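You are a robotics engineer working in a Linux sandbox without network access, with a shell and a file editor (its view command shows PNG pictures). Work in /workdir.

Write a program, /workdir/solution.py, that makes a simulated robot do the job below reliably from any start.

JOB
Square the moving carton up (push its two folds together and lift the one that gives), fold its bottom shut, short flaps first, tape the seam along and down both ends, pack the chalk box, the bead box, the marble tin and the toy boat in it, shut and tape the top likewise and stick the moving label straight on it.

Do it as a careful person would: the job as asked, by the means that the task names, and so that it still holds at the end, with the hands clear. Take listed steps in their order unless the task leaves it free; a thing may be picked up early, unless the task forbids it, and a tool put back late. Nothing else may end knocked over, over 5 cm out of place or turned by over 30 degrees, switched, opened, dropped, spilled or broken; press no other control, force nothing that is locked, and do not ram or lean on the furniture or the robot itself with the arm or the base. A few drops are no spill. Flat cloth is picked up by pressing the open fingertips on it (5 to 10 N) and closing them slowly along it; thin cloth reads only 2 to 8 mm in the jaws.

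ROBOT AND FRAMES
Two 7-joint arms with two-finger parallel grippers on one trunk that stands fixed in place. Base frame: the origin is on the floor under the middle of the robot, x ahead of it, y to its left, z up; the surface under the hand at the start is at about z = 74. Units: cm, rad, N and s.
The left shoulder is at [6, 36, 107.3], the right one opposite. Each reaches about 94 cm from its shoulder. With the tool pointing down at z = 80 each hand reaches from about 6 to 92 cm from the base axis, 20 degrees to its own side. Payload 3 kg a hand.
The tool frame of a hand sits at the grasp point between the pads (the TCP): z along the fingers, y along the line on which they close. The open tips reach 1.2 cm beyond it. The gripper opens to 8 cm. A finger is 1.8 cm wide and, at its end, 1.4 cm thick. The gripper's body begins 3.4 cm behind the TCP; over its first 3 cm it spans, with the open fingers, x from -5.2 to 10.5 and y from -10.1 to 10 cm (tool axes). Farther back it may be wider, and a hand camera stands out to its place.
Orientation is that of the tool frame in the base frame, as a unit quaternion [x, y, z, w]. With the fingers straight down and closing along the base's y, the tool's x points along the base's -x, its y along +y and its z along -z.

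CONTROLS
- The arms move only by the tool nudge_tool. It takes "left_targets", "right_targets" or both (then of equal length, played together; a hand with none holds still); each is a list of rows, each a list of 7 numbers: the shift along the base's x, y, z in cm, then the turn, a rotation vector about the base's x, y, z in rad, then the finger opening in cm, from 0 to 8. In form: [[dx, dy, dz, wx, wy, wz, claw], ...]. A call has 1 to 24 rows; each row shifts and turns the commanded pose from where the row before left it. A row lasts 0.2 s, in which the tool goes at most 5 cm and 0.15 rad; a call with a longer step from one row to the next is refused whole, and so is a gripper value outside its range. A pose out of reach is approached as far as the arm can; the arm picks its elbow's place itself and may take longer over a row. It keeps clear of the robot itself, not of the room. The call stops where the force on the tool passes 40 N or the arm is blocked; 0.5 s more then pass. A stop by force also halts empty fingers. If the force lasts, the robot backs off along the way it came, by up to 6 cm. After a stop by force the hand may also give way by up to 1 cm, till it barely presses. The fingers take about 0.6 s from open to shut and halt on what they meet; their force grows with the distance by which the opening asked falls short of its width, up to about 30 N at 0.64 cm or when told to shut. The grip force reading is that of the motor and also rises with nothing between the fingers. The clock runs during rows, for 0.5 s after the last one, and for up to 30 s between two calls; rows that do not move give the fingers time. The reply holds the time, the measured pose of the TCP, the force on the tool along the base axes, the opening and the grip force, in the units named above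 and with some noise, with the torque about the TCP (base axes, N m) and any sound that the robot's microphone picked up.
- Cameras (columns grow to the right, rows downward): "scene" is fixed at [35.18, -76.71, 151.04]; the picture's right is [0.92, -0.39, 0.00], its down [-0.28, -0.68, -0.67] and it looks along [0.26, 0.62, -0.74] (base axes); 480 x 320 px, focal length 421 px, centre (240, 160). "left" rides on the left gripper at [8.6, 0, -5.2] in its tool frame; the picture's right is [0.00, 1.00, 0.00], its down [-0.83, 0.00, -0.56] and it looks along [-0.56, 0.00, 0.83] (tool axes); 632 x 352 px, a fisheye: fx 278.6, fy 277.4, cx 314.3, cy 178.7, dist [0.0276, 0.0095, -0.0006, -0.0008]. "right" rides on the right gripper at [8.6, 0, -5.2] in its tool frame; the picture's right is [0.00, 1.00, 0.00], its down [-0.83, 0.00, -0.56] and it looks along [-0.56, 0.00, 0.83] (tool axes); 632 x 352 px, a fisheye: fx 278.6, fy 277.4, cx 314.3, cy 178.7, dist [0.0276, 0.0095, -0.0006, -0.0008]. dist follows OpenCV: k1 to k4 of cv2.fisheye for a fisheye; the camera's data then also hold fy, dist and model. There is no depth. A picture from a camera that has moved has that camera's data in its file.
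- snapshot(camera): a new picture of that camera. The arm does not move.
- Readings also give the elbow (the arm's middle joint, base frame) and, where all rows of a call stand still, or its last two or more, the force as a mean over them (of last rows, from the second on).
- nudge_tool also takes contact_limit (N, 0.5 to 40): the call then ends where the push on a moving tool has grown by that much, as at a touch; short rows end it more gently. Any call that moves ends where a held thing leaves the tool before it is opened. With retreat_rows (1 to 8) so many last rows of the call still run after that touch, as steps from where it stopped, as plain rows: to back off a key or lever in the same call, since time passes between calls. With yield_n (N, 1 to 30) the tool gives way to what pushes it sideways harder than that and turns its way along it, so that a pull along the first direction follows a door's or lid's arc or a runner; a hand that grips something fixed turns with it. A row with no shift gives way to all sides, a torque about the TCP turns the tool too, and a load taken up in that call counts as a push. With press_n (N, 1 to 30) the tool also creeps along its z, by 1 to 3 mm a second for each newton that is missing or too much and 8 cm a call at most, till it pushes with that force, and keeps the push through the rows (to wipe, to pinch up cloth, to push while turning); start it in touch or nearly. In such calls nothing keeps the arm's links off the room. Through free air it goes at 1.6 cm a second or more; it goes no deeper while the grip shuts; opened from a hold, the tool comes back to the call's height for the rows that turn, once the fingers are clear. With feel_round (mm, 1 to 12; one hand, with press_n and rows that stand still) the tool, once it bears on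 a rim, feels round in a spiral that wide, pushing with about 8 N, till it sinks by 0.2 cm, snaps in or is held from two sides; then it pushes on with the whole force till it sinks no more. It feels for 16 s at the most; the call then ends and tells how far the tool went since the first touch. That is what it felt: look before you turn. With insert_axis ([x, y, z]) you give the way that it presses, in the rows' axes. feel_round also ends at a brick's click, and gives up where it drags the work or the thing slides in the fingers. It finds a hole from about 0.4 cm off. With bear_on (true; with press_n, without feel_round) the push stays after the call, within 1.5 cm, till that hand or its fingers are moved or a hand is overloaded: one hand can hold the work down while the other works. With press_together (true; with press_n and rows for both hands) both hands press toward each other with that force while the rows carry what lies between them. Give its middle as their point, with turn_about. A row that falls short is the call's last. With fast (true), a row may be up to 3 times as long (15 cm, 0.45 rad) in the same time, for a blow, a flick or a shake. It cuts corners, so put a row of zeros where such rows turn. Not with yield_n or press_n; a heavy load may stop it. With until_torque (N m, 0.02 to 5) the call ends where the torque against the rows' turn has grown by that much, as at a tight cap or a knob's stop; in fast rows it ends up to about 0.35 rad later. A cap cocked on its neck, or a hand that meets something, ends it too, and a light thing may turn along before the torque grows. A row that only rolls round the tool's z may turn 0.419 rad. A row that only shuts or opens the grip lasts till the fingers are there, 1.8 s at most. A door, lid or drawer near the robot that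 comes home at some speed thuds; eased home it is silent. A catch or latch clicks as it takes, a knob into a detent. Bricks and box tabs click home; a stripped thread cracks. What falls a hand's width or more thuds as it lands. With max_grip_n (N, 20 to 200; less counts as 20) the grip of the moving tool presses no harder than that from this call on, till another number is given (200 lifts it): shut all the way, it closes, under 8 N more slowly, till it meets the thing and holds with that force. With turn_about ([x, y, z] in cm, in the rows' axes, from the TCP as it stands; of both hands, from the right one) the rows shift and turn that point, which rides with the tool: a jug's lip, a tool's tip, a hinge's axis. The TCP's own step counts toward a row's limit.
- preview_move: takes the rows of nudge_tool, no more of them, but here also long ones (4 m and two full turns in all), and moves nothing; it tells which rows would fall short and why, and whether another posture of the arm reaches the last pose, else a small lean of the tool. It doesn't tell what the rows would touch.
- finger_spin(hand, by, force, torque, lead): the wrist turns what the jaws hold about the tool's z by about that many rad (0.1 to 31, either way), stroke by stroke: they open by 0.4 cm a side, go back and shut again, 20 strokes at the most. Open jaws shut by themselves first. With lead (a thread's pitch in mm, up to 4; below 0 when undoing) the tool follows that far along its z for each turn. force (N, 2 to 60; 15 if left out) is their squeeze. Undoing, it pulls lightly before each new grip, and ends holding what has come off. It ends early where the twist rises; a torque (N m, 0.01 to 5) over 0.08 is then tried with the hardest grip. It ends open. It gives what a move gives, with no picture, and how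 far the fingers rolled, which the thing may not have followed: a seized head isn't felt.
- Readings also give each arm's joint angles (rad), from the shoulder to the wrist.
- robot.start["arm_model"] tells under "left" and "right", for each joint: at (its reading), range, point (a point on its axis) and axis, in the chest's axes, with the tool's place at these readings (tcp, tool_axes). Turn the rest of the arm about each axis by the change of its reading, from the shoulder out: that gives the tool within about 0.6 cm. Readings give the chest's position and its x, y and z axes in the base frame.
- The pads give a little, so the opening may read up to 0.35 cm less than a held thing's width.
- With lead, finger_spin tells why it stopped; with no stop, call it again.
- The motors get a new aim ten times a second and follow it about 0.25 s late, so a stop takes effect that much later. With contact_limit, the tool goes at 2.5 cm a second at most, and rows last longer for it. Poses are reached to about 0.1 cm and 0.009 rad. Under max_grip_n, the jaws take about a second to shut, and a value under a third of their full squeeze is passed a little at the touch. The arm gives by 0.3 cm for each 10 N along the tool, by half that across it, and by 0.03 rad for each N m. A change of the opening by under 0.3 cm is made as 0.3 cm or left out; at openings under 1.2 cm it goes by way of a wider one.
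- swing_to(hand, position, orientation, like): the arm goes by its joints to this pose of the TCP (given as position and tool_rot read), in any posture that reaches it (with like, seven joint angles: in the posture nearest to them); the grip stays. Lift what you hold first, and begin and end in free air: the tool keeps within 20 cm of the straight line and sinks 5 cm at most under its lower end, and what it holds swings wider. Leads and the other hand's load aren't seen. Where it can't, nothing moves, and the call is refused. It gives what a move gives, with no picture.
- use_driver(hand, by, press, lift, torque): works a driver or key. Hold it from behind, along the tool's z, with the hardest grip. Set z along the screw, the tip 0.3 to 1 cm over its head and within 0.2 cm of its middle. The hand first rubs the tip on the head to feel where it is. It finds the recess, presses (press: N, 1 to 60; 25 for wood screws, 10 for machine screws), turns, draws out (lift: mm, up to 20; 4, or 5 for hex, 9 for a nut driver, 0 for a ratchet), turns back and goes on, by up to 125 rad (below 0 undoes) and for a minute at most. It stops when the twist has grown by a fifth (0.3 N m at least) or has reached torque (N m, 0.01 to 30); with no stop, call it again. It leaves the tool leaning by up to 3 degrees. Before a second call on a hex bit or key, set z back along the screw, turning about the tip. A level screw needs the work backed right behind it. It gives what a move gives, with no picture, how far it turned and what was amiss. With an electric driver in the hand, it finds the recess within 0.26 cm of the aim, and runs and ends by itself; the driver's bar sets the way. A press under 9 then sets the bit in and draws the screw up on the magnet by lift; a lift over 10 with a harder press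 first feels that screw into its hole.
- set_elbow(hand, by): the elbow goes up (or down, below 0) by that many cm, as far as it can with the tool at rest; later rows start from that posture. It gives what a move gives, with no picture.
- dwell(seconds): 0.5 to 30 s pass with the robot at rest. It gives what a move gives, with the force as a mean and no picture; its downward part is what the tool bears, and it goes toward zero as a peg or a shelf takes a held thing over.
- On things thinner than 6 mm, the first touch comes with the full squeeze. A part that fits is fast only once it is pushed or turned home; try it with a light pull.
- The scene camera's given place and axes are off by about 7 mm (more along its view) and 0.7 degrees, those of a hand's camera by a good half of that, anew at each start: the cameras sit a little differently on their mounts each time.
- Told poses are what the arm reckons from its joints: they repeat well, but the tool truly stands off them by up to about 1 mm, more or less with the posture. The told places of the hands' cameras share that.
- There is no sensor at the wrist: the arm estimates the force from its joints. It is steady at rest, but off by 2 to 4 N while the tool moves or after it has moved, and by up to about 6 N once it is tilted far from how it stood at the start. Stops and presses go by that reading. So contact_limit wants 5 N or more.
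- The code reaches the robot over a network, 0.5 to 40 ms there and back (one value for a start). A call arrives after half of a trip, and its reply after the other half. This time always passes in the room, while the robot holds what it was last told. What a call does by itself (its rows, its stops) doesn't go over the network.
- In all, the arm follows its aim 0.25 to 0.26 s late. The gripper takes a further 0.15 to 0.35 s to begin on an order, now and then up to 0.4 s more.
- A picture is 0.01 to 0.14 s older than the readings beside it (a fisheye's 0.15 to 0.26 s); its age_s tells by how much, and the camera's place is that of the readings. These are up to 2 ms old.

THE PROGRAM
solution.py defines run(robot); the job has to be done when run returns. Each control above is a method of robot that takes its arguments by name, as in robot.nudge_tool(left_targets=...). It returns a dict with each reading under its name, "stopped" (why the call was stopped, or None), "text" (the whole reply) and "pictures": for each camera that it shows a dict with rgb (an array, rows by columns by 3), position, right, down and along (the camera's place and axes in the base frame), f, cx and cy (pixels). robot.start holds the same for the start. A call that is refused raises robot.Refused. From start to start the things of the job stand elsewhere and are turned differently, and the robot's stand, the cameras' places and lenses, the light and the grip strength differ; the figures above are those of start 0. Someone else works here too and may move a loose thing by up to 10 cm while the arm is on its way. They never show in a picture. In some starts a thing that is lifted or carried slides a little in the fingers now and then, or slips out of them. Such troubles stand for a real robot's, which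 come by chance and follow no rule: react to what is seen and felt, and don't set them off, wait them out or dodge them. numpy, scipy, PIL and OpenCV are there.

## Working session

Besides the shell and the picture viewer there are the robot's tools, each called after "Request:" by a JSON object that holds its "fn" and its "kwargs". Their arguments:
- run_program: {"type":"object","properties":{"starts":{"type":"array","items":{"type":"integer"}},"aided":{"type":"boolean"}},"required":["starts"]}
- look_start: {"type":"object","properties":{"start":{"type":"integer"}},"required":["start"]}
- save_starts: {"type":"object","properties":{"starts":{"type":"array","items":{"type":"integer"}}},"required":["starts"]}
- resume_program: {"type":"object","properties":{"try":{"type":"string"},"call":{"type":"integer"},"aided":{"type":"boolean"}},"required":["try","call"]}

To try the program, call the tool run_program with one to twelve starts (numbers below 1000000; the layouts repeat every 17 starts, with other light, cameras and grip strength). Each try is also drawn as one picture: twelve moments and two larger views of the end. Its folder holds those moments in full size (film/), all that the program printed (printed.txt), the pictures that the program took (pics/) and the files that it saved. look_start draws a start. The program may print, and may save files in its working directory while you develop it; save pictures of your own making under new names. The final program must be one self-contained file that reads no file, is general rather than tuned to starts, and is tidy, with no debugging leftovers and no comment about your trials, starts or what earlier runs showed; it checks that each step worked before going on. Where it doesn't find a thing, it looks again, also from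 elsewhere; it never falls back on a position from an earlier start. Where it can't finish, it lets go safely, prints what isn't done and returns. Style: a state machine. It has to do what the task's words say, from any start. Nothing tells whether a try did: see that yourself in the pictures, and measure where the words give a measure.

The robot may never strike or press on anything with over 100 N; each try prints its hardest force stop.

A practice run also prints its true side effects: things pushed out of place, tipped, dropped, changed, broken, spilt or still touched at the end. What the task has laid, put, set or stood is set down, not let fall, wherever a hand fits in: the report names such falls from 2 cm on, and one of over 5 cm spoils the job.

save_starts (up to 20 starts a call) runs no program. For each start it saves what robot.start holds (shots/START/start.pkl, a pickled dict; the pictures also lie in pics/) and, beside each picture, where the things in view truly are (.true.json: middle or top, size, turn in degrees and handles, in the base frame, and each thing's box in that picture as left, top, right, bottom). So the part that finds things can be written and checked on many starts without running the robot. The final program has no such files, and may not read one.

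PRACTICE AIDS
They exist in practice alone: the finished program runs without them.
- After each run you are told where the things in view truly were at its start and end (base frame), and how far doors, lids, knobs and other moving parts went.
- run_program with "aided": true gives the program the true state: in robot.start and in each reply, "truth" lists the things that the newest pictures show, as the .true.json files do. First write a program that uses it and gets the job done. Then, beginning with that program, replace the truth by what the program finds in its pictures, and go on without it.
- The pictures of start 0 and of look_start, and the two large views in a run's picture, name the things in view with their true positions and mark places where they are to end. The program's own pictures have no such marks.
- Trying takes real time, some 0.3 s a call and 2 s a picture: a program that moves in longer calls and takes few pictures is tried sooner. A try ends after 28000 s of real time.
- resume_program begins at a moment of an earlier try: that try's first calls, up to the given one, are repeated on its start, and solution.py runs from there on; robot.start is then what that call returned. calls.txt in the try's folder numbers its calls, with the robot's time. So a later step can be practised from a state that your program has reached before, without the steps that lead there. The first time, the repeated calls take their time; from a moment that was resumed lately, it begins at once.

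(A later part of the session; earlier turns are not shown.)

View /workdir/tmp/m1.png

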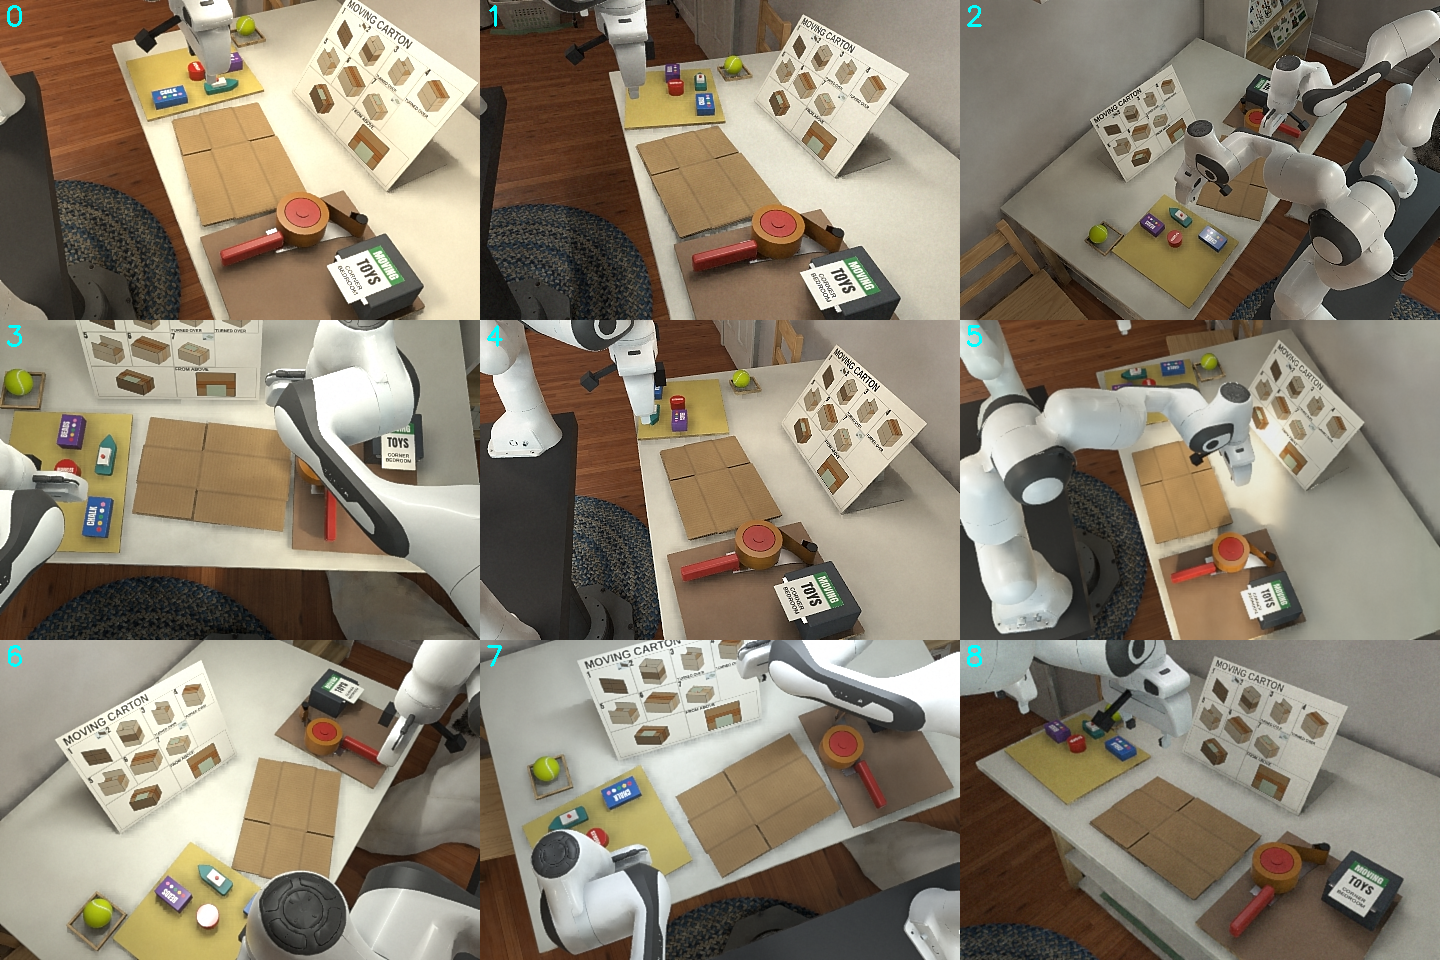

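View /workdir/tmp/m2.png

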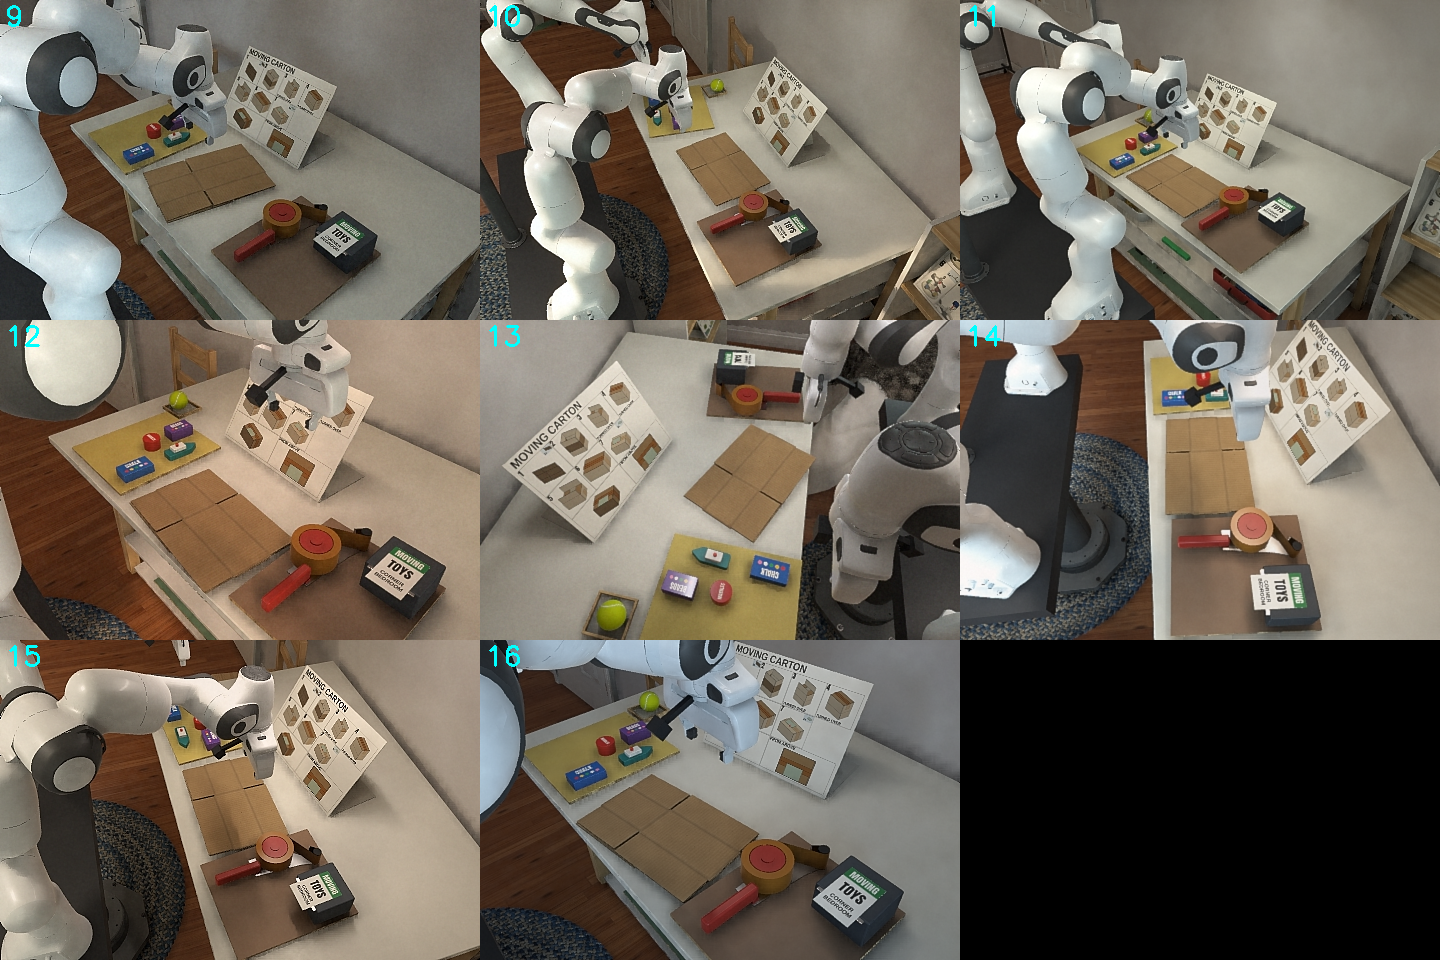

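```bash
cd /workdir; python3 - <<'E'
import json,pickle
for s in range(17):
    T={}
    for c in ['scene','left','right']:
        for t in json.load(open(f'/workdir/shots/{s}/pics/000_{c}.true.json'))['things']: T[t['name']]=t
    st=pickle.load(open(f'/workdir/shots/{s}/start.pkl','rb'))
    print('==',s,st['pictures']['scene']['position'],st['left_position'],st['right_position'])
    out=[]
    for n,t in T.items():
        if 'moves' in t: continue
        out.append('%s %s %s%s'%(n.replace('moving ','').replace('small yellow play ',''),t.get('centre',t.get('top')),t['yaw'], t['size'] if s<2 or 'carton'==n[-6:] else ''))
    print('  ',' | '.join(out))
E
```

```text
== 0 [ 35.18 -76.71 151.04] [57.52, 24.04, 105.27] [52.93, -14.48, 107.87]
   carton [61.4, -2.2, 74.2] -95.0[22.0, 10.1, 0.4] | chalk box [51.7, 17.0, 76.4] -4.0[9.2, 5.4, 2.6] | carton inside [56.9, -1.8, 81.8] -95.0[20.8, 13.8] | bead box [72.8, 25.5, 76.8] -4.0[7.8, 5.0, 3.4] | marble tin [62.6, 25.2, 76.8] -91.0[5.4, 5.4, 3.5] | toy boat [67.3, 16.6, 77.0] -5.0[10.2, 4.0, 3.9] | label [68.9, -52.4, 82.6] -91.0[7.6, 11.4, 0.0] | board [61.4, 26.6, 74.5] -91.0[30.0, 35.0, 1.1]
== 1 [ 46.22 -91.88 143.52] [47.35, 21.65, 107.53] [53.4, -16.07, 104.18]
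   carton [67.8, -7.0, 74.2] -84.0[22.0, 10.1, 0.4] | chalk box [78.0, 14.8, 76.4] 77.0[9.2, 5.4, 2.6] | carton inside [63.4, -7.5, 81.8] -84.0[20.8, 13.8] | bead box [72.9, 36.9, 76.8] 77.0[7.8, 5.0, 3.4] | marble tin [71.6, 26.8, 76.8] -10.0[5.4, 5.4, 3.5] | toy boat [80.9, 30.1, 77.0] 76.0[10.2, 4.0, 3.9] | label [80.7, -57.9, 82.6] -90.0[7.6, 11.4, 0.0]
== 2 [  1.3   92.04 219.63] [47.82, 28.84, 104.54] [40.61, -5.82, 106.01]
   carton [48.2, 5.6, 74.2] -72.0[22.0, 10.1, 0.4] | chalk box [42.5, 29.0, 76.4] -4.0 | carton inside [43.9, 4.2, 81.8] -72.0 | bead box [63.6, 37.5, 76.8] -4.0 | marble tin [53.4, 37.2, 76.8] -91.0 | toy boat [58.1, 28.5, 77.0] -5.0 | label [63.1, -44.9, 82.6] -87.0 | board [52.1, 38.6, 74.5] -91.0
== 3 [ 34.89  -0.2  178.51] [51.73, 35.23, 101.11] [68.28, -14.83, 105.48]
   carton [65.5, 13.1, 74.2] -96.0[22.0, 10.1, 0.4] | chalk box [52.5, 32.3, 76.4] -3.0 | carton inside [61.1, 13.5, 81.8] -96.0 | bead box [73.5, 41.0, 76.8] -3.0 | marble tin [63.3, 40.6, 76.8] -90.0 | toy boat [68.1, 32.0, 77.0] -4.0 | label [70.0, -37.1, 82.6] -92.0 | red tape gun [63.5, -20.5, 78.0] -2.0 | board [62.0, 42.0, 74.5] -90.0 | small brown play board [63.3, -29.1, 74.5] -92.0 | label feeder [72.6, -37.2, 78.8] -92.0
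== 4 [ 40.98 -72.97 150.09] [43.18, 31.18, 100.76] [40.81, -4.42, 107.1]
   carton [56.8, 9.7, 74.2] -86.0[22.0, 10.1, 0.4] | chalk box [46.0, 53.0, 76.4] -101.0 | carton inside [52.3, 9.4, 81.8] -86.0 | bead box [51.9, 31.0, 76.8] -101.0 | marble tin [52.8, 41.2, 76.8] 172.0 | toy boat [43.7, 37.6, 77.0] -102.0 | label [66.0, -41.4, 82.6] -87.0 | board [54.4, 42.3, 74.5] 172.0 | red tape gun [58.0, -25.5, 78.0] 3.0
== 5 [ 35.81 -88.15 199.79] [48.76, 33.97, 107.26] [64.36, -25.36, 99.73]
   carton [53.4, -5.2, 74.2] -92.0[22.0, 10.1, 0.4] | chalk box [66.5, 39.9, 76.4] 172.0 | carton inside [48.9, -5.1, 81.8] -92.0 | bead box [44.7, 33.2, 76.8] 172.0 | marble tin [54.9, 32.6, 76.8] 85.0 | toy boat [51.0, 41.6, 77.0] 171.0 | label [63.4, -58.9, 82.6] -91.0 | red tape gun [56.6, -42.5, 78.0] -1.0 | board [56.1, 31.1, 74.5] 85.0 | small brown play board [56.6, -51.0, 74.5] -91.0
== 6 [ 50.93  43.71 167.76] [50.74, 34.4, 108.59] [51.26, -16.41, 105.65]
   carton [63.3, 2.5, 74.2] -69.0[22.0, 10.1, 0.4] | chalk box [57.5, 22.3, 76.4] -3.0 | carton inside [59.1, 0.8, 81.8] -69.0 | bead box [78.5, 31.0, 76.8] -3.0 | marble tin [68.3, 30.6, 76.8] -90.0 | toy boat [73.1, 22.0, 77.0] -4.0 | label [74.2, -50.4, 82.6] -92.0 | red tape gun [67.6, -33.8, 78.0] -2.0 | board [67.0, 32.0, 74.5] -90.0
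== 7 [ 22.39  15.89 188.02] [39.75, 34.17, 98.9] [66.49, -14.15, 107.65]
   carton [47.8, 3.0, 74.2] -80.0[22.0, 10.1, 0.4] | chalk box [63.7, 28.8, 76.4] 96.0 | carton inside [43.4, 2.3, 81.8] -80.0 | bead box [51.7, 48.1, 76.8] 96.0 | marble tin [53.7, 38.1, 76.8] 9.0 | toy boat [61.4, 44.2, 77.0] 95.0 | label [59.0, -47.7, 82.6] -88.0 | board [52.6, 36.6, 74.5] 9.0 | carton leaflet [82.3, 5.7, 87.3] -92.0 | red tape gun [51.4, -31.6, 78.0] 2.0
== 8 [ 18.04 -70.11 155.36] [56.25, 20.66, 104.54] [63.17, -17.41, 109.38]
   carton [71.0, -7.5, 74.2] -90.0[22.0, 10.1, 0.4] | chalk box [83.8, 19.6, 76.4] 84.0 | carton inside [66.5, -7.5, 81.8] -90.0 | bead box [76.2, 41.0, 76.8] 84.0 | marble tin [76.1, 30.8, 76.8] -3.0 | toy boat [84.9, 35.1, 77.0] 83.0 | label [79.0, -59.8, 82.6] -90.0 | board [74.6, 29.6, 74.5] -3.0
== 9 [ -2.98 -96.81 167.29] [51.97, 24.22, 109.53] [50.52, -15.16, 102.1]
   carton [51.9, -3.7, 74.2] -13.0[22.0, 10.1, 0.4] | chalk box [47.4, 18.8, 76.4] -3.0 | carton inside [50.9, -8.1, 81.8] -13.0 | bead box [68.4, 27.4, 76.8] -3.0 | marble tin [58.2, 27.1, 76.8] -90.0 | toy boat [63.0, 18.4, 77.0] -4.0 | label [67.0, -53.0, 82.6] -89.0 | red tape gun [59.7, -36.7, 78.0] 1.0 | board [56.9, 28.5, 74.5] -90.0
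== 10 [  15.4  -116.78  205.3 ] [48.62, 48.6, 103.71] [48.48, -0.23, 108.04]
   carton [66.1, 11.4, 74.2] -84.0[22.0, 10.1, 0.4] | chalk box [54.6, 59.0, 76.4] -103.0 | carton inside [61.6, 10.9, 81.8] -84.0 | bead box [59.3, 36.8, 76.8] -103.0 | marble tin [60.8, 46.9, 76.8] 170.0 | toy boat [51.5, 43.7, 77.0] -104.0 | label [72.8, -40.4, 82.6] -86.0 | board [62.4, 47.9, 74.5] 170.0 | red tape gun [64.5, -24.6, 78.0] 4.0
== 11 [ -31.37 -118.19  179.5 ] [58.13, 24.72, 104.64] [49.5, -21.52, 105.42]
   carton [61.1, -1.1, 74.2] -90.0[22.0, 10.1, 0.4] | chalk box [52.5, 17.3, 76.4] -3.0 | carton inside [56.6, -1.1, 81.8] -90.0 | bead box [73.5, 26.0, 76.8] -3.0 | marble tin [63.3, 25.6, 76.8] -90.0 | toy boat [68.1, 17.0, 77.0] -4.0 | label [68.7, -52.0, 82.6] -93.0 | board [62.0, 27.0, 74.5] -90.0 | red tape gun [62.3, -35.4, 78.0] -3.0
== 12 [ 10.01 -68.69 147.12] [50.2, 28.76, 105.62] [63.41, -23.64, 109.52]
   carton [56.5, 1.3, 74.2] -95.0[22.0, 10.1, 0.4] | chalk box [52.5, 22.3, 76.4] -3.0 | carton inside [52.0, 1.7, 81.8] -95.0 | bead box [73.5, 31.0, 76.8] -3.0 | marble tin [63.3, 30.6, 76.8] -90.0 | toy boat [68.1, 22.0, 77.0] -4.0 | label [70.0, -49.1, 82.6] -88.0 | red tape gun [62.3, -32.9, 78.0] 2.0 | board [62.0, 32.0, 74.5] -90.0 | small brown play board [62.7, -41.5, 74.5] -88.0
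== 13 [ 56.11  57.03 158.36] [41.16, 31.6, 104.2] [47.95, -7.41, 101.45]
   chalk box [50.0, 27.3, 76.4] -3.0 | carton inside [58.3, 6.6, 81.8] -114.0 | bead box [71.0, 35.9, 76.8] -3.0 | marble tin [60.8, 35.6, 76.8] -90.0 | toy boat [65.6, 26.9, 77.0] -4.0 | label [72.4, -49.0, 82.6] -82.0 | board [59.5, 37.0, 74.5] -90.0
== 14 [ 51.96 -74.15 160.77] [48.18, 22.46, 106.01] [64.57, -23.71, 107.84]
   carton [60.6, -2.2, 74.2] -93.0[22.0, 10.1, 0.4] | chalk box [52.5, 17.3, 76.4] -3.0 | carton inside [56.1, -2.0, 81.8] -93.0 | bead box [73.5, 26.0, 76.8] -3.0 | marble tin [63.3, 25.6, 76.8] -90.0 | toy boat [68.1, 17.0, 77.0] -4.0 | label [70.8, -53.3, 82.6] -94.0 | red tape gun [64.9, -36.5, 78.0] -4.0 | board [62.0, 27.0, 74.5] -90.0 | small brown play board [64.4, -45.0, 74.5] -94.0
== 15 [ 34.71 -91.4  185.49] [56.01, 38.81, 103.09] [64.0, -14.39, 100.88]
   carton [61.0, 2.5, 74.2] -90.0[22.0, 10.1, 0.4] | chalk box [51.3, 43.5, 76.4] -89.0 | carton inside [56.5, 2.5, 81.8] -90.0 | bead box [61.5, 23.2, 76.8] -89.0 | marble tin [60.4, 33.3, 76.8] -176.0 | toy boat [52.1, 27.9, 77.0] -90.0 | label [71.2, -46.3, 82.6] -86.0 | red tape gun [62.8, -30.6, 78.0] 4.0 | board [61.7, 34.7, 74.5] -176.0
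== 16 [ 20.15 -58.65 147.61] [45.77, 47.43, 106.42] [58.45, -9.79, 106.73]
   carton [56.5, 13.8, 74.2] -81.0[22.0, 10.1, 0.4] | chalk box [52.4, 35.2, 76.4] -3.0 | carton inside [52.1, 13.2, 81.8] -81.0 | bead box [73.3, 44.0, 76.8] -3.0 | marble tin [63.1, 43.6, 76.8] -90.0 | toy boat [68.0, 35.0, 77.0] -4.0 | label [69.0, -36.6, 82.6] -90.0 | red tape gun [61.8, -20.3, 78.0] 0.0 | board [61.8, 44.9, 74.5] -90.0 | small brown play board [62.0, -28.8, 74.5] -90.0
```

```bash
mkdir -p /workdir/dev; cd /workdir; cat > dev/base.py <<'E'
import numpy as np, cv2, pickle, json
from scipy.spatial.transform import Rotation as Rot
np.set_printoptions(precision=2, suppress=True, linewidth=200)
DOWN = np.diag([-1.0, 1.0, -1.0])
def V(*a): return np.array(a, float)
def unit(v): v=np.asarray(v,float); return v/np.linalg.norm(v)
def rot(axis, deg): return Rot.from_rotvec(unit(axis)*np.radians(deg)).as_matrix()
def Rx(d): return rot([1,0,0],d)
def Ry(d): return rot([0,1,0],d)
def Rz(d): return rot([0,0,1],d)
def frame(z, y=None, x=None):
    z=unit(z)
    if y is not None:
        y=unit(np.asarray(y,float)-z*np.dot(y,z)); x=np.cross(y,z)
    else:
        x=unit(np.asarray(x,float)-z*np.dot(x,z)); y=np.cross(z,x)
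    return np.column_stack([x,y,z])
L,R='left','right'
class Bot:
    def __init__(s, robot):
        s.r=robot; s.last=dict(robot.start); s.n=0
        s.claw={h: min(8.0,max(0.0,s.last[h+'_opening'])) for h in (L,R)}
        s.truth={}
        s.take(robot.start)
    def take(s, rep):
        s.last.update(rep); s.rep=rep
        for t in (rep.get('truth') or []):
            if isinstance(t,dict): s.truth[t['name']]=t
        return rep
    def p(s,h): return np.array(s.last[h+'_position'],float)
    def R(s,h): return Rot.from_quat(s.last[h+'_tool_rot']).as_matrix()
    def F(s,h): return np.array(s.last[h+'_force'],float)
    def rows(s,h,way,step,turn):
        p,Rm,c=s.p(h),s.R(h),s.claw[h]; segs=[]
        for w in way:
            q=p if w[0] is None else np.asarray(w[0],float); Q=Rm if len(w)<2 or w[1] is None else w[1]
            d=c if len(w)<3 or w[2] is None else w[2]
            rv=Rot.from_matrix(Q@Rm.T).as_rotvec()
            n=max(1,int(np.ceil(max(np.linalg.norm(q-p)/step,np.linalg.norm(rv)/turn))))
            segs.append((q-p,rv,d,n)); p,Rm,c=q,Q,d
        return segs
    def go(s, ways, step=4.0, turn=0.14, hold=0, log=True, **kw):
        segs={h:s.rows(h,w,step,turn) for h,w in ways.items()}
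        m=max(len(x) for x in segs.values()); out={h:[] for h in segs}
        for i in range(m):
            n=max(x[i][3] for x in segs.values() if i<len(x))
            for h,x in segs.items():
                if i<len(x): dp,rv,c,_=x[i]
                else: dp,rv,c=np.zeros(3),np.zeros(3),x[-1][2]
                out[h]+= [[*map(float,dp/n),*map(float,rv/n),float(c)]]*n
        for h in out: out[h]+=[[0,0,0,0,0,0,out[h][-1][6]]]*hold
        N=len(next(iter(out.values())))
        for a in range(0,N,24):
            rep=s.take(s.r.nudge_tool(**{h+'_targets':r[a:a+24] for h,r in out.items()},**kw))
            for h in out: s.claw[h]=out[h][a:a+24][-1][6]
            if rep['stopped']: break
        if log: s.log(list(ways))
        return rep
    def move(s,h,p=None,Rm=None,c=None,**kw): return s.go({h:[(p,Rm,c)]},**kw)
    def by(s,h,d,**kw): return s.move(h,s.p(h)+np.asarray(d,float),**kw)
    def grip(s,h,c,**kw): return s.move(h,None,None,c,**kw)
    def swing(s,h,p,Rm,like=None):
        kw={} if like is None else {'like':list(map(float,like))}
        rep=s.take(s.r.swing_to(hand=h,position=list(map(float,p)),orientation=list(map(float,Rot.from_matrix(Rm).as_quat())),**kw)); s.log([h]); return rep
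    def log(s,hs):
        for h in hs:
            print('t%.1f'%s.last['t'],h[0].upper(),s.p(h),'z',s.R(h)[:,2],'F',s.F(h),'o',s.last[h+'_opening'],'g',s.last[h+'_grip_force'],'q',np.array(s.last[h+'_joint angles']), ('STOP '+str(s.rep['stopped'])) if s.rep['stopped'] else '')
        extra=[l for l in s.rep['text'].split('\n') if not l.startswith(('t:','left_','right_','chest'))]
        if extra: print('   ',' | '.join(extra))
    def snap(s,c,name=None):
        rep=s.take(s.r.snapshot(camera=c)); pic=rep['pictures'][c]
        if name:
            cv2.imwrite(name+'.png',pic['rgb'][:,:,::-1]); pickle.dump({'pic':pic,'state':{k:v for k,v in s.last.items() if k not in('pictures',)}},open(name+'.pkl','wb'))
        return pic
    def tell(s,*keys):
        for n,t in s.truth.items():
            if any(k in n for k in keys): print('   T',n,{k:v for k,v in t.items() if k not in('name','box','moves','shut_open')})
CAM=V(8.6,0,-5.2); CAMR=np.column_stack([[0,1,0],unit([-0.827,0,-0.562]),unit([-0.562,0,0.827])])
def look_pose(eye, target, up):
    a=unit(np.asarray(target,float)-eye); C=frame(a,y=up); Rm=C@CAMR.T
    return np.asarray(eye,float)-Rm@CAM, Rm
E
cat > dev/mk.sh <<'E'
#!/bin/bash
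cd /workdir; cat dev/base.py "$@" > solution.py; python3 -m py_compile solution.py
E
chmod +x dev/mk.sh
cat > dev/e1.py <<'E'
def run(robot):
    b=Bot(robot)
    print(robot.start.keys()); print(robot.start.get('truth'))
    print([m for m in dir(robot) if not m.startswith('_')])
    p,Rm=look_pose(V(72,-2,104),V(93,-2,88),V(0,0,1)); print(p)
    r=b.move(R,p,Rm); print(r.keys(), r['pictures'].keys()); print(r['text'])
    b.snap(R,'leaf')
    b.tell('leaflet')
    p,Rm=look_pose(V(60,-34,102),V(64,-34,78),V(1,0,0)); print(p)
    b.move(R,p,Rm); b.snap(R,'gun_top')
    p,Rm=look_pose(V(68,-34,100),V(72,-34,78),V(1,0,0)); print(p)
    b.move(R,p,Rm); b.snap(R,'gun_top2')
    b.tell('gun','label')
    p,Rm=look_pose(V(50,-52,93),V(66,-52,82),V(0,0,1)); print(p)
    b.move(R,p,Rm); b.snap(R,'label')
    b.tell('gun','label')
E
dev/mk.sh dev/e1.py
```

```text
(no output)
```

Request:
{"fn": "run_program", "kwargs": {"starts": [0], "aided": true}}

```text
start 0: the program ran to its end; ended at 9 s after 8 calls; force stops 0; side effects: none; picture: runs/003_start0/film.png
truly, at the start (base frame, cm): moving carton middle [61.4, -2.2, 74.2], turned -95.0 degrees; chalk box middle [51.7, 17.0, 76.4], turned -4.0 degrees; moving carton inside top [56.9, -1.8, 81.8], turned -95.0 degrees; bead box middle [72.8, 25.5, 76.8], turned -4.0 degrees; marble tin middle [62.6, 25.2, 76.8], turned -91.0 degrees; toy boat middle [67.3, 16.6, 77.0], turned -5.0 degrees; moving label middle [68.9, -52.4, 82.6], turned -91.0 degrees; small yellow play board middle [61.4, 26.6, 74.5], turned -91.0 degrees; moving carton back bottom flap middle [51.1, -16.3, 75.1], turned to 0.0 degrees (shut 90.0, open 0.0); moving carton back wall middle [60.0, -17.1, 75.1], turned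 to 178.0 degrees (shut 90.0, open 0.0); moving carton right bottom flap middle [51.2, -19.8, 74.4], turned to -0.0 degrees (shut 90.0, open 0.0); moving carton right wall middle [59.6, -20.7, 74.4], turned to 2.0 degrees (shut 90.0, open 0.0); moving carton front bottom flap middle [52.5, -1.4, 74.2], turned to 0.0 degrees (shut 90.0, open 0.0); moving carton back top flap middle [68.8, -18.0, 75.1], turned to 0.0 degrees (shut 90.0, open 0.0); moving carton left bottom flap middle [53.3, 2.1, 74.8], turned to 0.0 degrees (shut 90.0, open 0.0); moving carton left wall middle [61.7, 1.3, 74.8], turned to 2.0 degrees (shut 90.0, open 0.0)
truly, at the end (base frame, cm): moving carton middle [61.4, -2.2, 74.2], turned -95.0 degrees; chalk box middle [51.7, 17.0, 76.4], turned -4.0 degrees; moving carton inside top [56.9, -1.8, 81.8], turned -95.0 degrees; bead box middle [72.8, 25.5, 76.8], turned -4.0 degrees; marble tin middle [62.6, 25.2, 76.8], turned -91.0 degrees; toy boat middle [67.3, 16.6, 77.0], turned -5.0 degrees; moving label middle [68.9, -52.4, 82.6], turned -91.0 degrees; label feeder middle [71.5, -52.5, 78.8], turned -91.0 degrees; small brown play board middle [62.1, -44.4, 74.5], turned -91.0 degrees; red tape gun middle [62.2, -35.9, 78.0], turned -1.0 degrees; small yellow play board middle [61.4, 26.6, 74.5], turned -91.0 degrees; moving carton right wall middle [59.6, -20.7, 74.4], turned to 2.0 degrees (shut 90.0, open 0.0); moving carton right bottom flap middle [51.2, -19.8, 74.4], turned to -0.0 degrees (shut 90.0, open 0.0); moving carton left bottom flap middle [53.3, 2.1, 74.8], turned to 0.0 degrees (shut 90.0, open 0.0); moving carton left wall middle [61.7, 1.3, 74.8], turned to 2.0 degrees (shut 90.0, open 0.0); moving carton back wall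 middle [60.0, -17.1, 75.1], turned to 178.0 degrees (shut 90.0, open 0.0)
truly, parts that move: moving carton back bottom flap turns from 90 (shut) to 0 (open) degrees: 0 at the start, 0 to 0 on the way, 0 at the end; moving carton back wall turns from 90 (shut) to 0 (open) degrees: 178 at the start, 178 to 178 on the way, 178 at the end; moving carton right bottom flap turns from 90 (shut) to 0 (open) degrees: -0 at the start, -0 to -0 on the way, -0 at the end; moving carton right wall turns from 90 (shut) to 0 (open) degrees: 2 at the start, 2 to 2 on the way, 2 at the end; moving carton front bottom flap turns from 90 (shut) to 0 (open) degrees: 0 at the start, 0 to 0 on the way, 0 at the end; moving carton back top flap turns from 90 (shut) to 0 (open) degrees: 0 at the start, 0 to 0 on the way, 0 at the end; moving carton left bottom flap turns from 90 (shut) to 0 (open) degrees: 0 at the start, 0 to 0 on the way, 0 at the end; moving carton left wall turns from 90 (shut) to 0 (open) degrees: 2 at the start, 2 to 2 on the way, 2 at the end
ol's z of", 'chest position', 'chest axes', 'truth', 'pictures']) dict_keys([])
t: 2.3
left_position: [57.51, 24.02, 105.28]
left_tool_rot: [0.001, 1.0, 0.001, 0.0]
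left_force: [-0.2, -0.5, 0.0]
left_wrist_torque: [0.08, -0.16, -0.06]
left_opening: 8.0
left_grip_force: 0.1
left_joint angles: [0.096, -0.037, 0.131, 2.161, 0.003, 1.018, 0.225]
left_elbow: [12.9, 34.22, 139.19]
right_position: [81.84, -2.05, 101.88]
right_tool_rot: [0.001, 0.987, -0.002, 0.16]
right_force: [-1.4, 0.0, -1.6]
right_wrist_torque: [-0.08, -0.09, 0.0]
right_opening: 8.0
right_grip_force: 0.0
right_joint angles: [0.421, 0.88, 0.047, 0.953, -0.206, 1.028, 0.531]
right_elbow: [32.89, -23.6, 121.09]
right joints allow a turn about the tool's z of: [1.745, -4.363]
chest position: [0.0, 0.0, 107.3]
chest axes: [[1.0, 0.0, 0.0001], [0.0, 1.0, 0.0], [-0.0001, 0.0, 1.0]]
   T moving carton leaflet {'centre': [97.1, -12.1, 87.3], 'size': [42.0, 19.3, 26.5], 'yaw': -85.0, 'tilt': 0, 'foot_top_z': [74.0, 100.5]}
[ 65.63 -34.    93.68]
t5.7 R [ 65.66 -33.81  93.64] z [-0.41  0.   -0.91] F [ 0.   1.6 -0.2] o 8.0 g 0.0 q [-0.01  0.55  0.05  1.59 -0.01  1.43  0.04] 
    right joints allow a turn about the tool's z of: [2.618, -4.189]
[ 73.76 -34.    91.76]
t7.6 R [ 73.69 -34.09  91.77] z [-0.41 -0.   -0.91] F [-0.6  2.4 -0.3] o 8.0 g 0.0 q [ 0.    0.87  0.04  1.09 -0.02  1.6   0.04] 
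    right joints allow a turn about the tool's z of: [2.269, -3.84]
   T moving label {'centre': [68.9, -52.4, 82.6], 'size': [7.6, 11.4, 0.0], 'yaw': -91.0, 'tilt': 0, 'foot_top_z': [82.5, 82.7]}
   T red tape gun {'centre': [62.2, -35.9, 78.0], 'size': [30.7, 12.5, 5.8], 'yaw': -1.0, 'tilt': 0, 'foot_top_z': [75.1, 80.9], 'handles': [[52.8, -37.4, 78.0]]}
   T label feeder {'centre': [71.5, -52.5, 78.8], 'size': [12.0, 11.8, 7.5], 'yaw': -91.0, 'tilt': 0, 'foot_top_z': [75.1, 82.6]}
[ 59.9  -52.    91.28]
t9.4 R [ 59.83 -52.02  91.33] z [ 0.37  0.   -0.93] F [-0.2  1.2 -1. ] o 8.0 g 0.2 q [-0.41  0.2   0.14  2.4   0.38  0.19 -0.64] 
    right joints allow a turn about the tool's z of: [2.967, -4.189]
   T moving label {'centre': [68.9, -52.4, 82.6], 'size': [7.6, 11.4, 0.0], 'yaw': -91.0, 'tilt': 0, 'foot_top_z': [82.5, 82.7]}
   T red tape gun {'centre': [62.2, -35.9, 78.0], 'size': [30.7, 12.5, 5.8], 'yaw': -1.0, 'tilt': 0, 'foot_top_z': [75.1, 80.9], 'handles': [[52.8, -37.4, 78.0]]}
   T label feeder {'centre': [71.5, -52.5, 78.8], 'size': [12.0, 11.8, 7.5], 'yaw': -91.0, 'tilt': 0, 'foot_top_z': [75.1, 82.6]}
```

```bash
cd /workdir; ls -R runs/003_start0 | head -50; cat runs/003_start0/calls.txt | cut -c1-200; head -c 1500 runs/003_start0/printed.txt; python3 -c "
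import cv2,numpy as np
d='runs/003_start0/'
im=cv2.imread(d+'leaf.png')[::-1,::-1]
cv2.imwrite('tmp/a.png',cv2.resize(im,None,fx=2.4,fy=2.4,interpolation=cv2.INTER_CUBIC))
cv2.imwrite('tmp/b.png',np.vstack([np.hstack([cv2.imread(d+'gun_top.png'),cv2.imread(d+'gun_top2.png')]),np.hstack([cv2.imread(d+'label.png')[::-1,::-1]]*2)]))
"
```

```text
runs/003_start0:
calls.txt
film
film.png
gun_top.pkl
gun_top.png
gun_top2.pkl
gun_top2.png
label.pkl
label.png
leaf.pkl
leaf.png
pics
printed.txt
solution.py

runs/003_start0/film:
00_0s.png
01_0s.png
02_0s.png
03_6s.png
04_6s.png
05_6s.png
06_6s.png
07_6s.png
08_6s.png
09_9s.png
10_9s.png
11_9s.png

runs/003_start0/pics:
000_left.json
000_left.png
000_right.json
000_right.png
000_scene.json
000_scene.png
002_right.json
002_right.png
005_right.json
005_right.png
007_right.json
007_right.png
009_right.json
009_right.png
1 2.3 s nudge_tool
2 2.4 s snapshot
3 5.7 s nudge_tool
4 5.7 s snapshot
5 7.6 s nudge_tool
6 7.6 s snapshot
7 9.4 s nudge_tool
8 9.4 s snapshot
dict_keys(['stopped', 'text', 't', 'left_position', 'left_tool_rot', 'left_force', 'left_wrist_torque', 'left_opening', 'left_grip_force', 'left_joint angles', 'left_elbow', 'right_position', 'right_tool_rot', 'right_force', 'right_wrist_torque', 'right_opening', 'right_grip_force', 'right_joint angles', 'right_elbow', 'chest position', 'chest axes', 'truth', 'pictures', 'arm_model'])
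[{'name': 'moving carton', 'centre': [61.4, -2.2, 74.2], 'size': [22.0, 10.1, 0.4], 'yaw': -95.0, 'tilt': 0, 'foot_top_z': [74.0, 74.3]}, {'name': 'chalk box', 'centre': [51.7, 17.0, 76.4], 'size': [9.2, 5.4, 2.6], 'yaw': -4.0, 'tilt': 0, 'foot_top_z': [75.1, 77.7]}, {'name': 'moving carton inside', 'top': [56.9, -1.8, 81.8], 'size': [20.8, 13.8], 'yaw': -95.0}, {'name': 'bead box', 'centre': [72.8, 25.5, 76.8], 'size': [7.8, 5.0, 3.4], 'yaw': -4.0, 'tilt': 0, 'foot_top_z': [75.1, 78.5]}, {'name': 'marble tin', 'centre': [62.6, 25.2, 76.8], 'size': [5.4, 5.4, 3.5], 'yaw': -91.0, 'tilt': 0, 'foot_top_z': [75.1, 78.6]}, {'name': 'toy boat', 'centre': [67.3, 16.6, 77.0], 'size': [10.2, 4.0, 3.9], 'yaw': -5.0, 'tilt': 0, 'foot_top_z': [75.1, 79.0]}, {'name': 'moving label', 'centre': [68.9, -52.4, 82.6], 'size': [7.6, 11.4, 0.0], 'yaw': -91.0, 'tilt': 0, 'foot_top_z': [82.5, 82.7]}, {'name': 'small yellow play board', 'centre': [61.4, 26.6, 74.5], 'size': [30.0, 35.0, 1.1], 'yaw': -91.0, 'tilt': 0, 'foot_top_z': [74.0, 75.1]}, {'name': 'moving carton back bottom flap', 'centre': [51.1, -16.3, 75.1],
```

View /workdir/tmp/a.png

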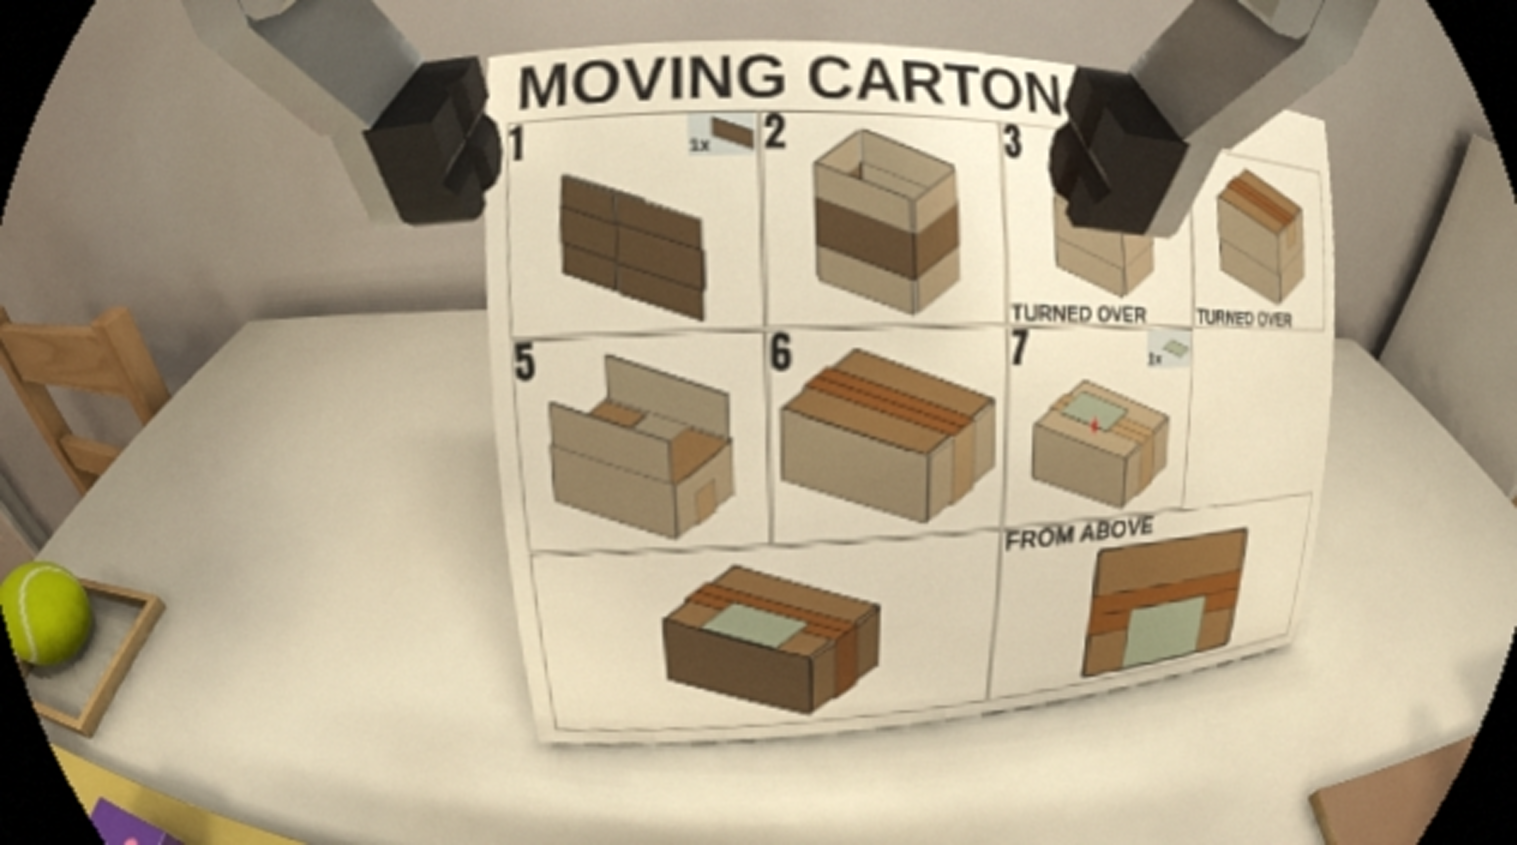

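View /workdir/tmp/b.png

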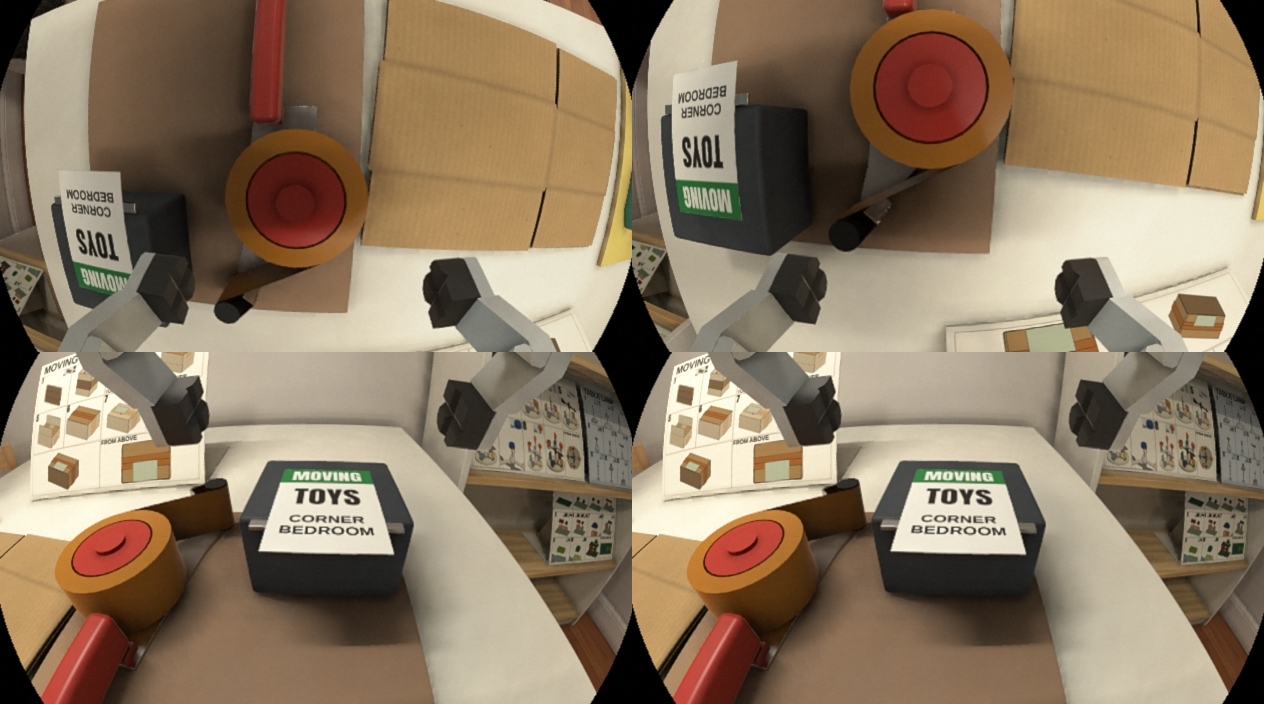

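View /workdir/runs/003_start0/film.png

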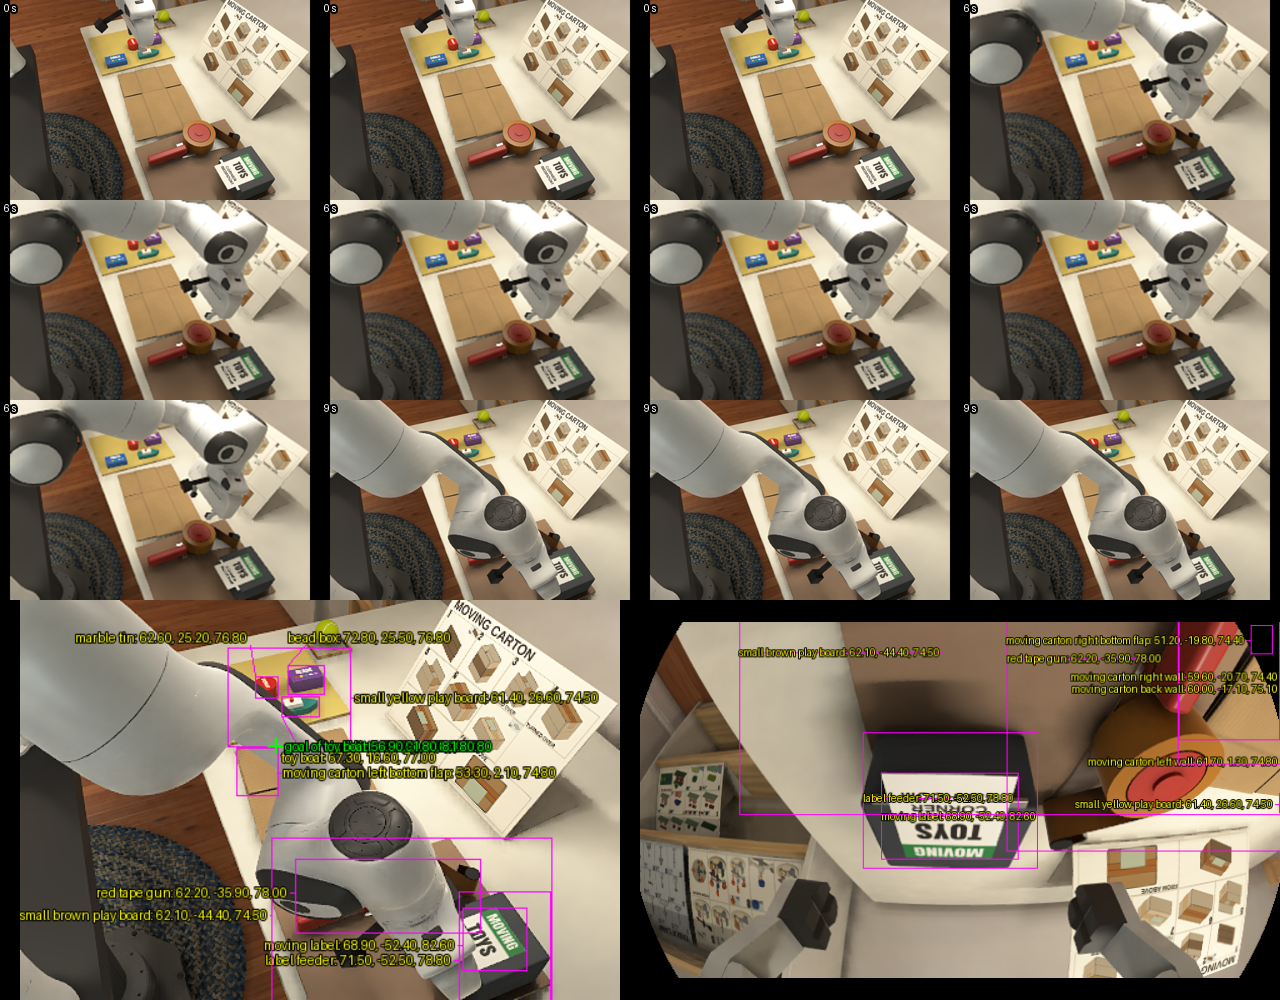

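```bash
cd /workdir; python3 - <<'E'
import re
s=open('dev/base.py').read()
s=s.replace("not l.startswith(('t:','left_','right_','chest'))","not l.startswith(('t:','left_','right_','chest','left joints','right joints'))")
open('dev/base.py','w').write(s)
E
cat > dev/e1.py <<'E'
def run(robot):
    b=Bot(robot)
    def lk(h,eye,tg,up,name):
        p,Rm=look_pose(V(*eye),V(*tg),V(*up))
        b.move(h,V(*b.p(h)[:2],100),None,log=False)
        b.move(h,V(*p[:2],100),Rm,log=False)
        b.move(h,p,Rm,hold=2); b.snap(h,name)
    lk(R,(74,-38,94),(75,-38,78),(1,0,0),'g1')
    lk(R,(75,-38.5,93),(75,-38.5,78),(0,1,0),'g2')
    lk(R,(75,-22,86),(75,-38,78),(0,0,1),'g3')
    lk(R,(55,-37,96),(55,-37,78),(1,0,0),'g4')
    lk(R,(58,-20,88),(58,-36,77),(0,0,1),'g5')
    lk(R,(44,-28,84),(58,-26,74),(0,0,1),'c1')
    lk(R,(62,-52,98),(66,-52,82),(1,0,0),'l1')
    b.move(R,V(50,-30,105),DOWN)
    lk(L,(60,22,86),(60,8,74),(0,0,1),'c2')
E
dev/mk.sh dev/e1.py
```

```text
(no output)
```

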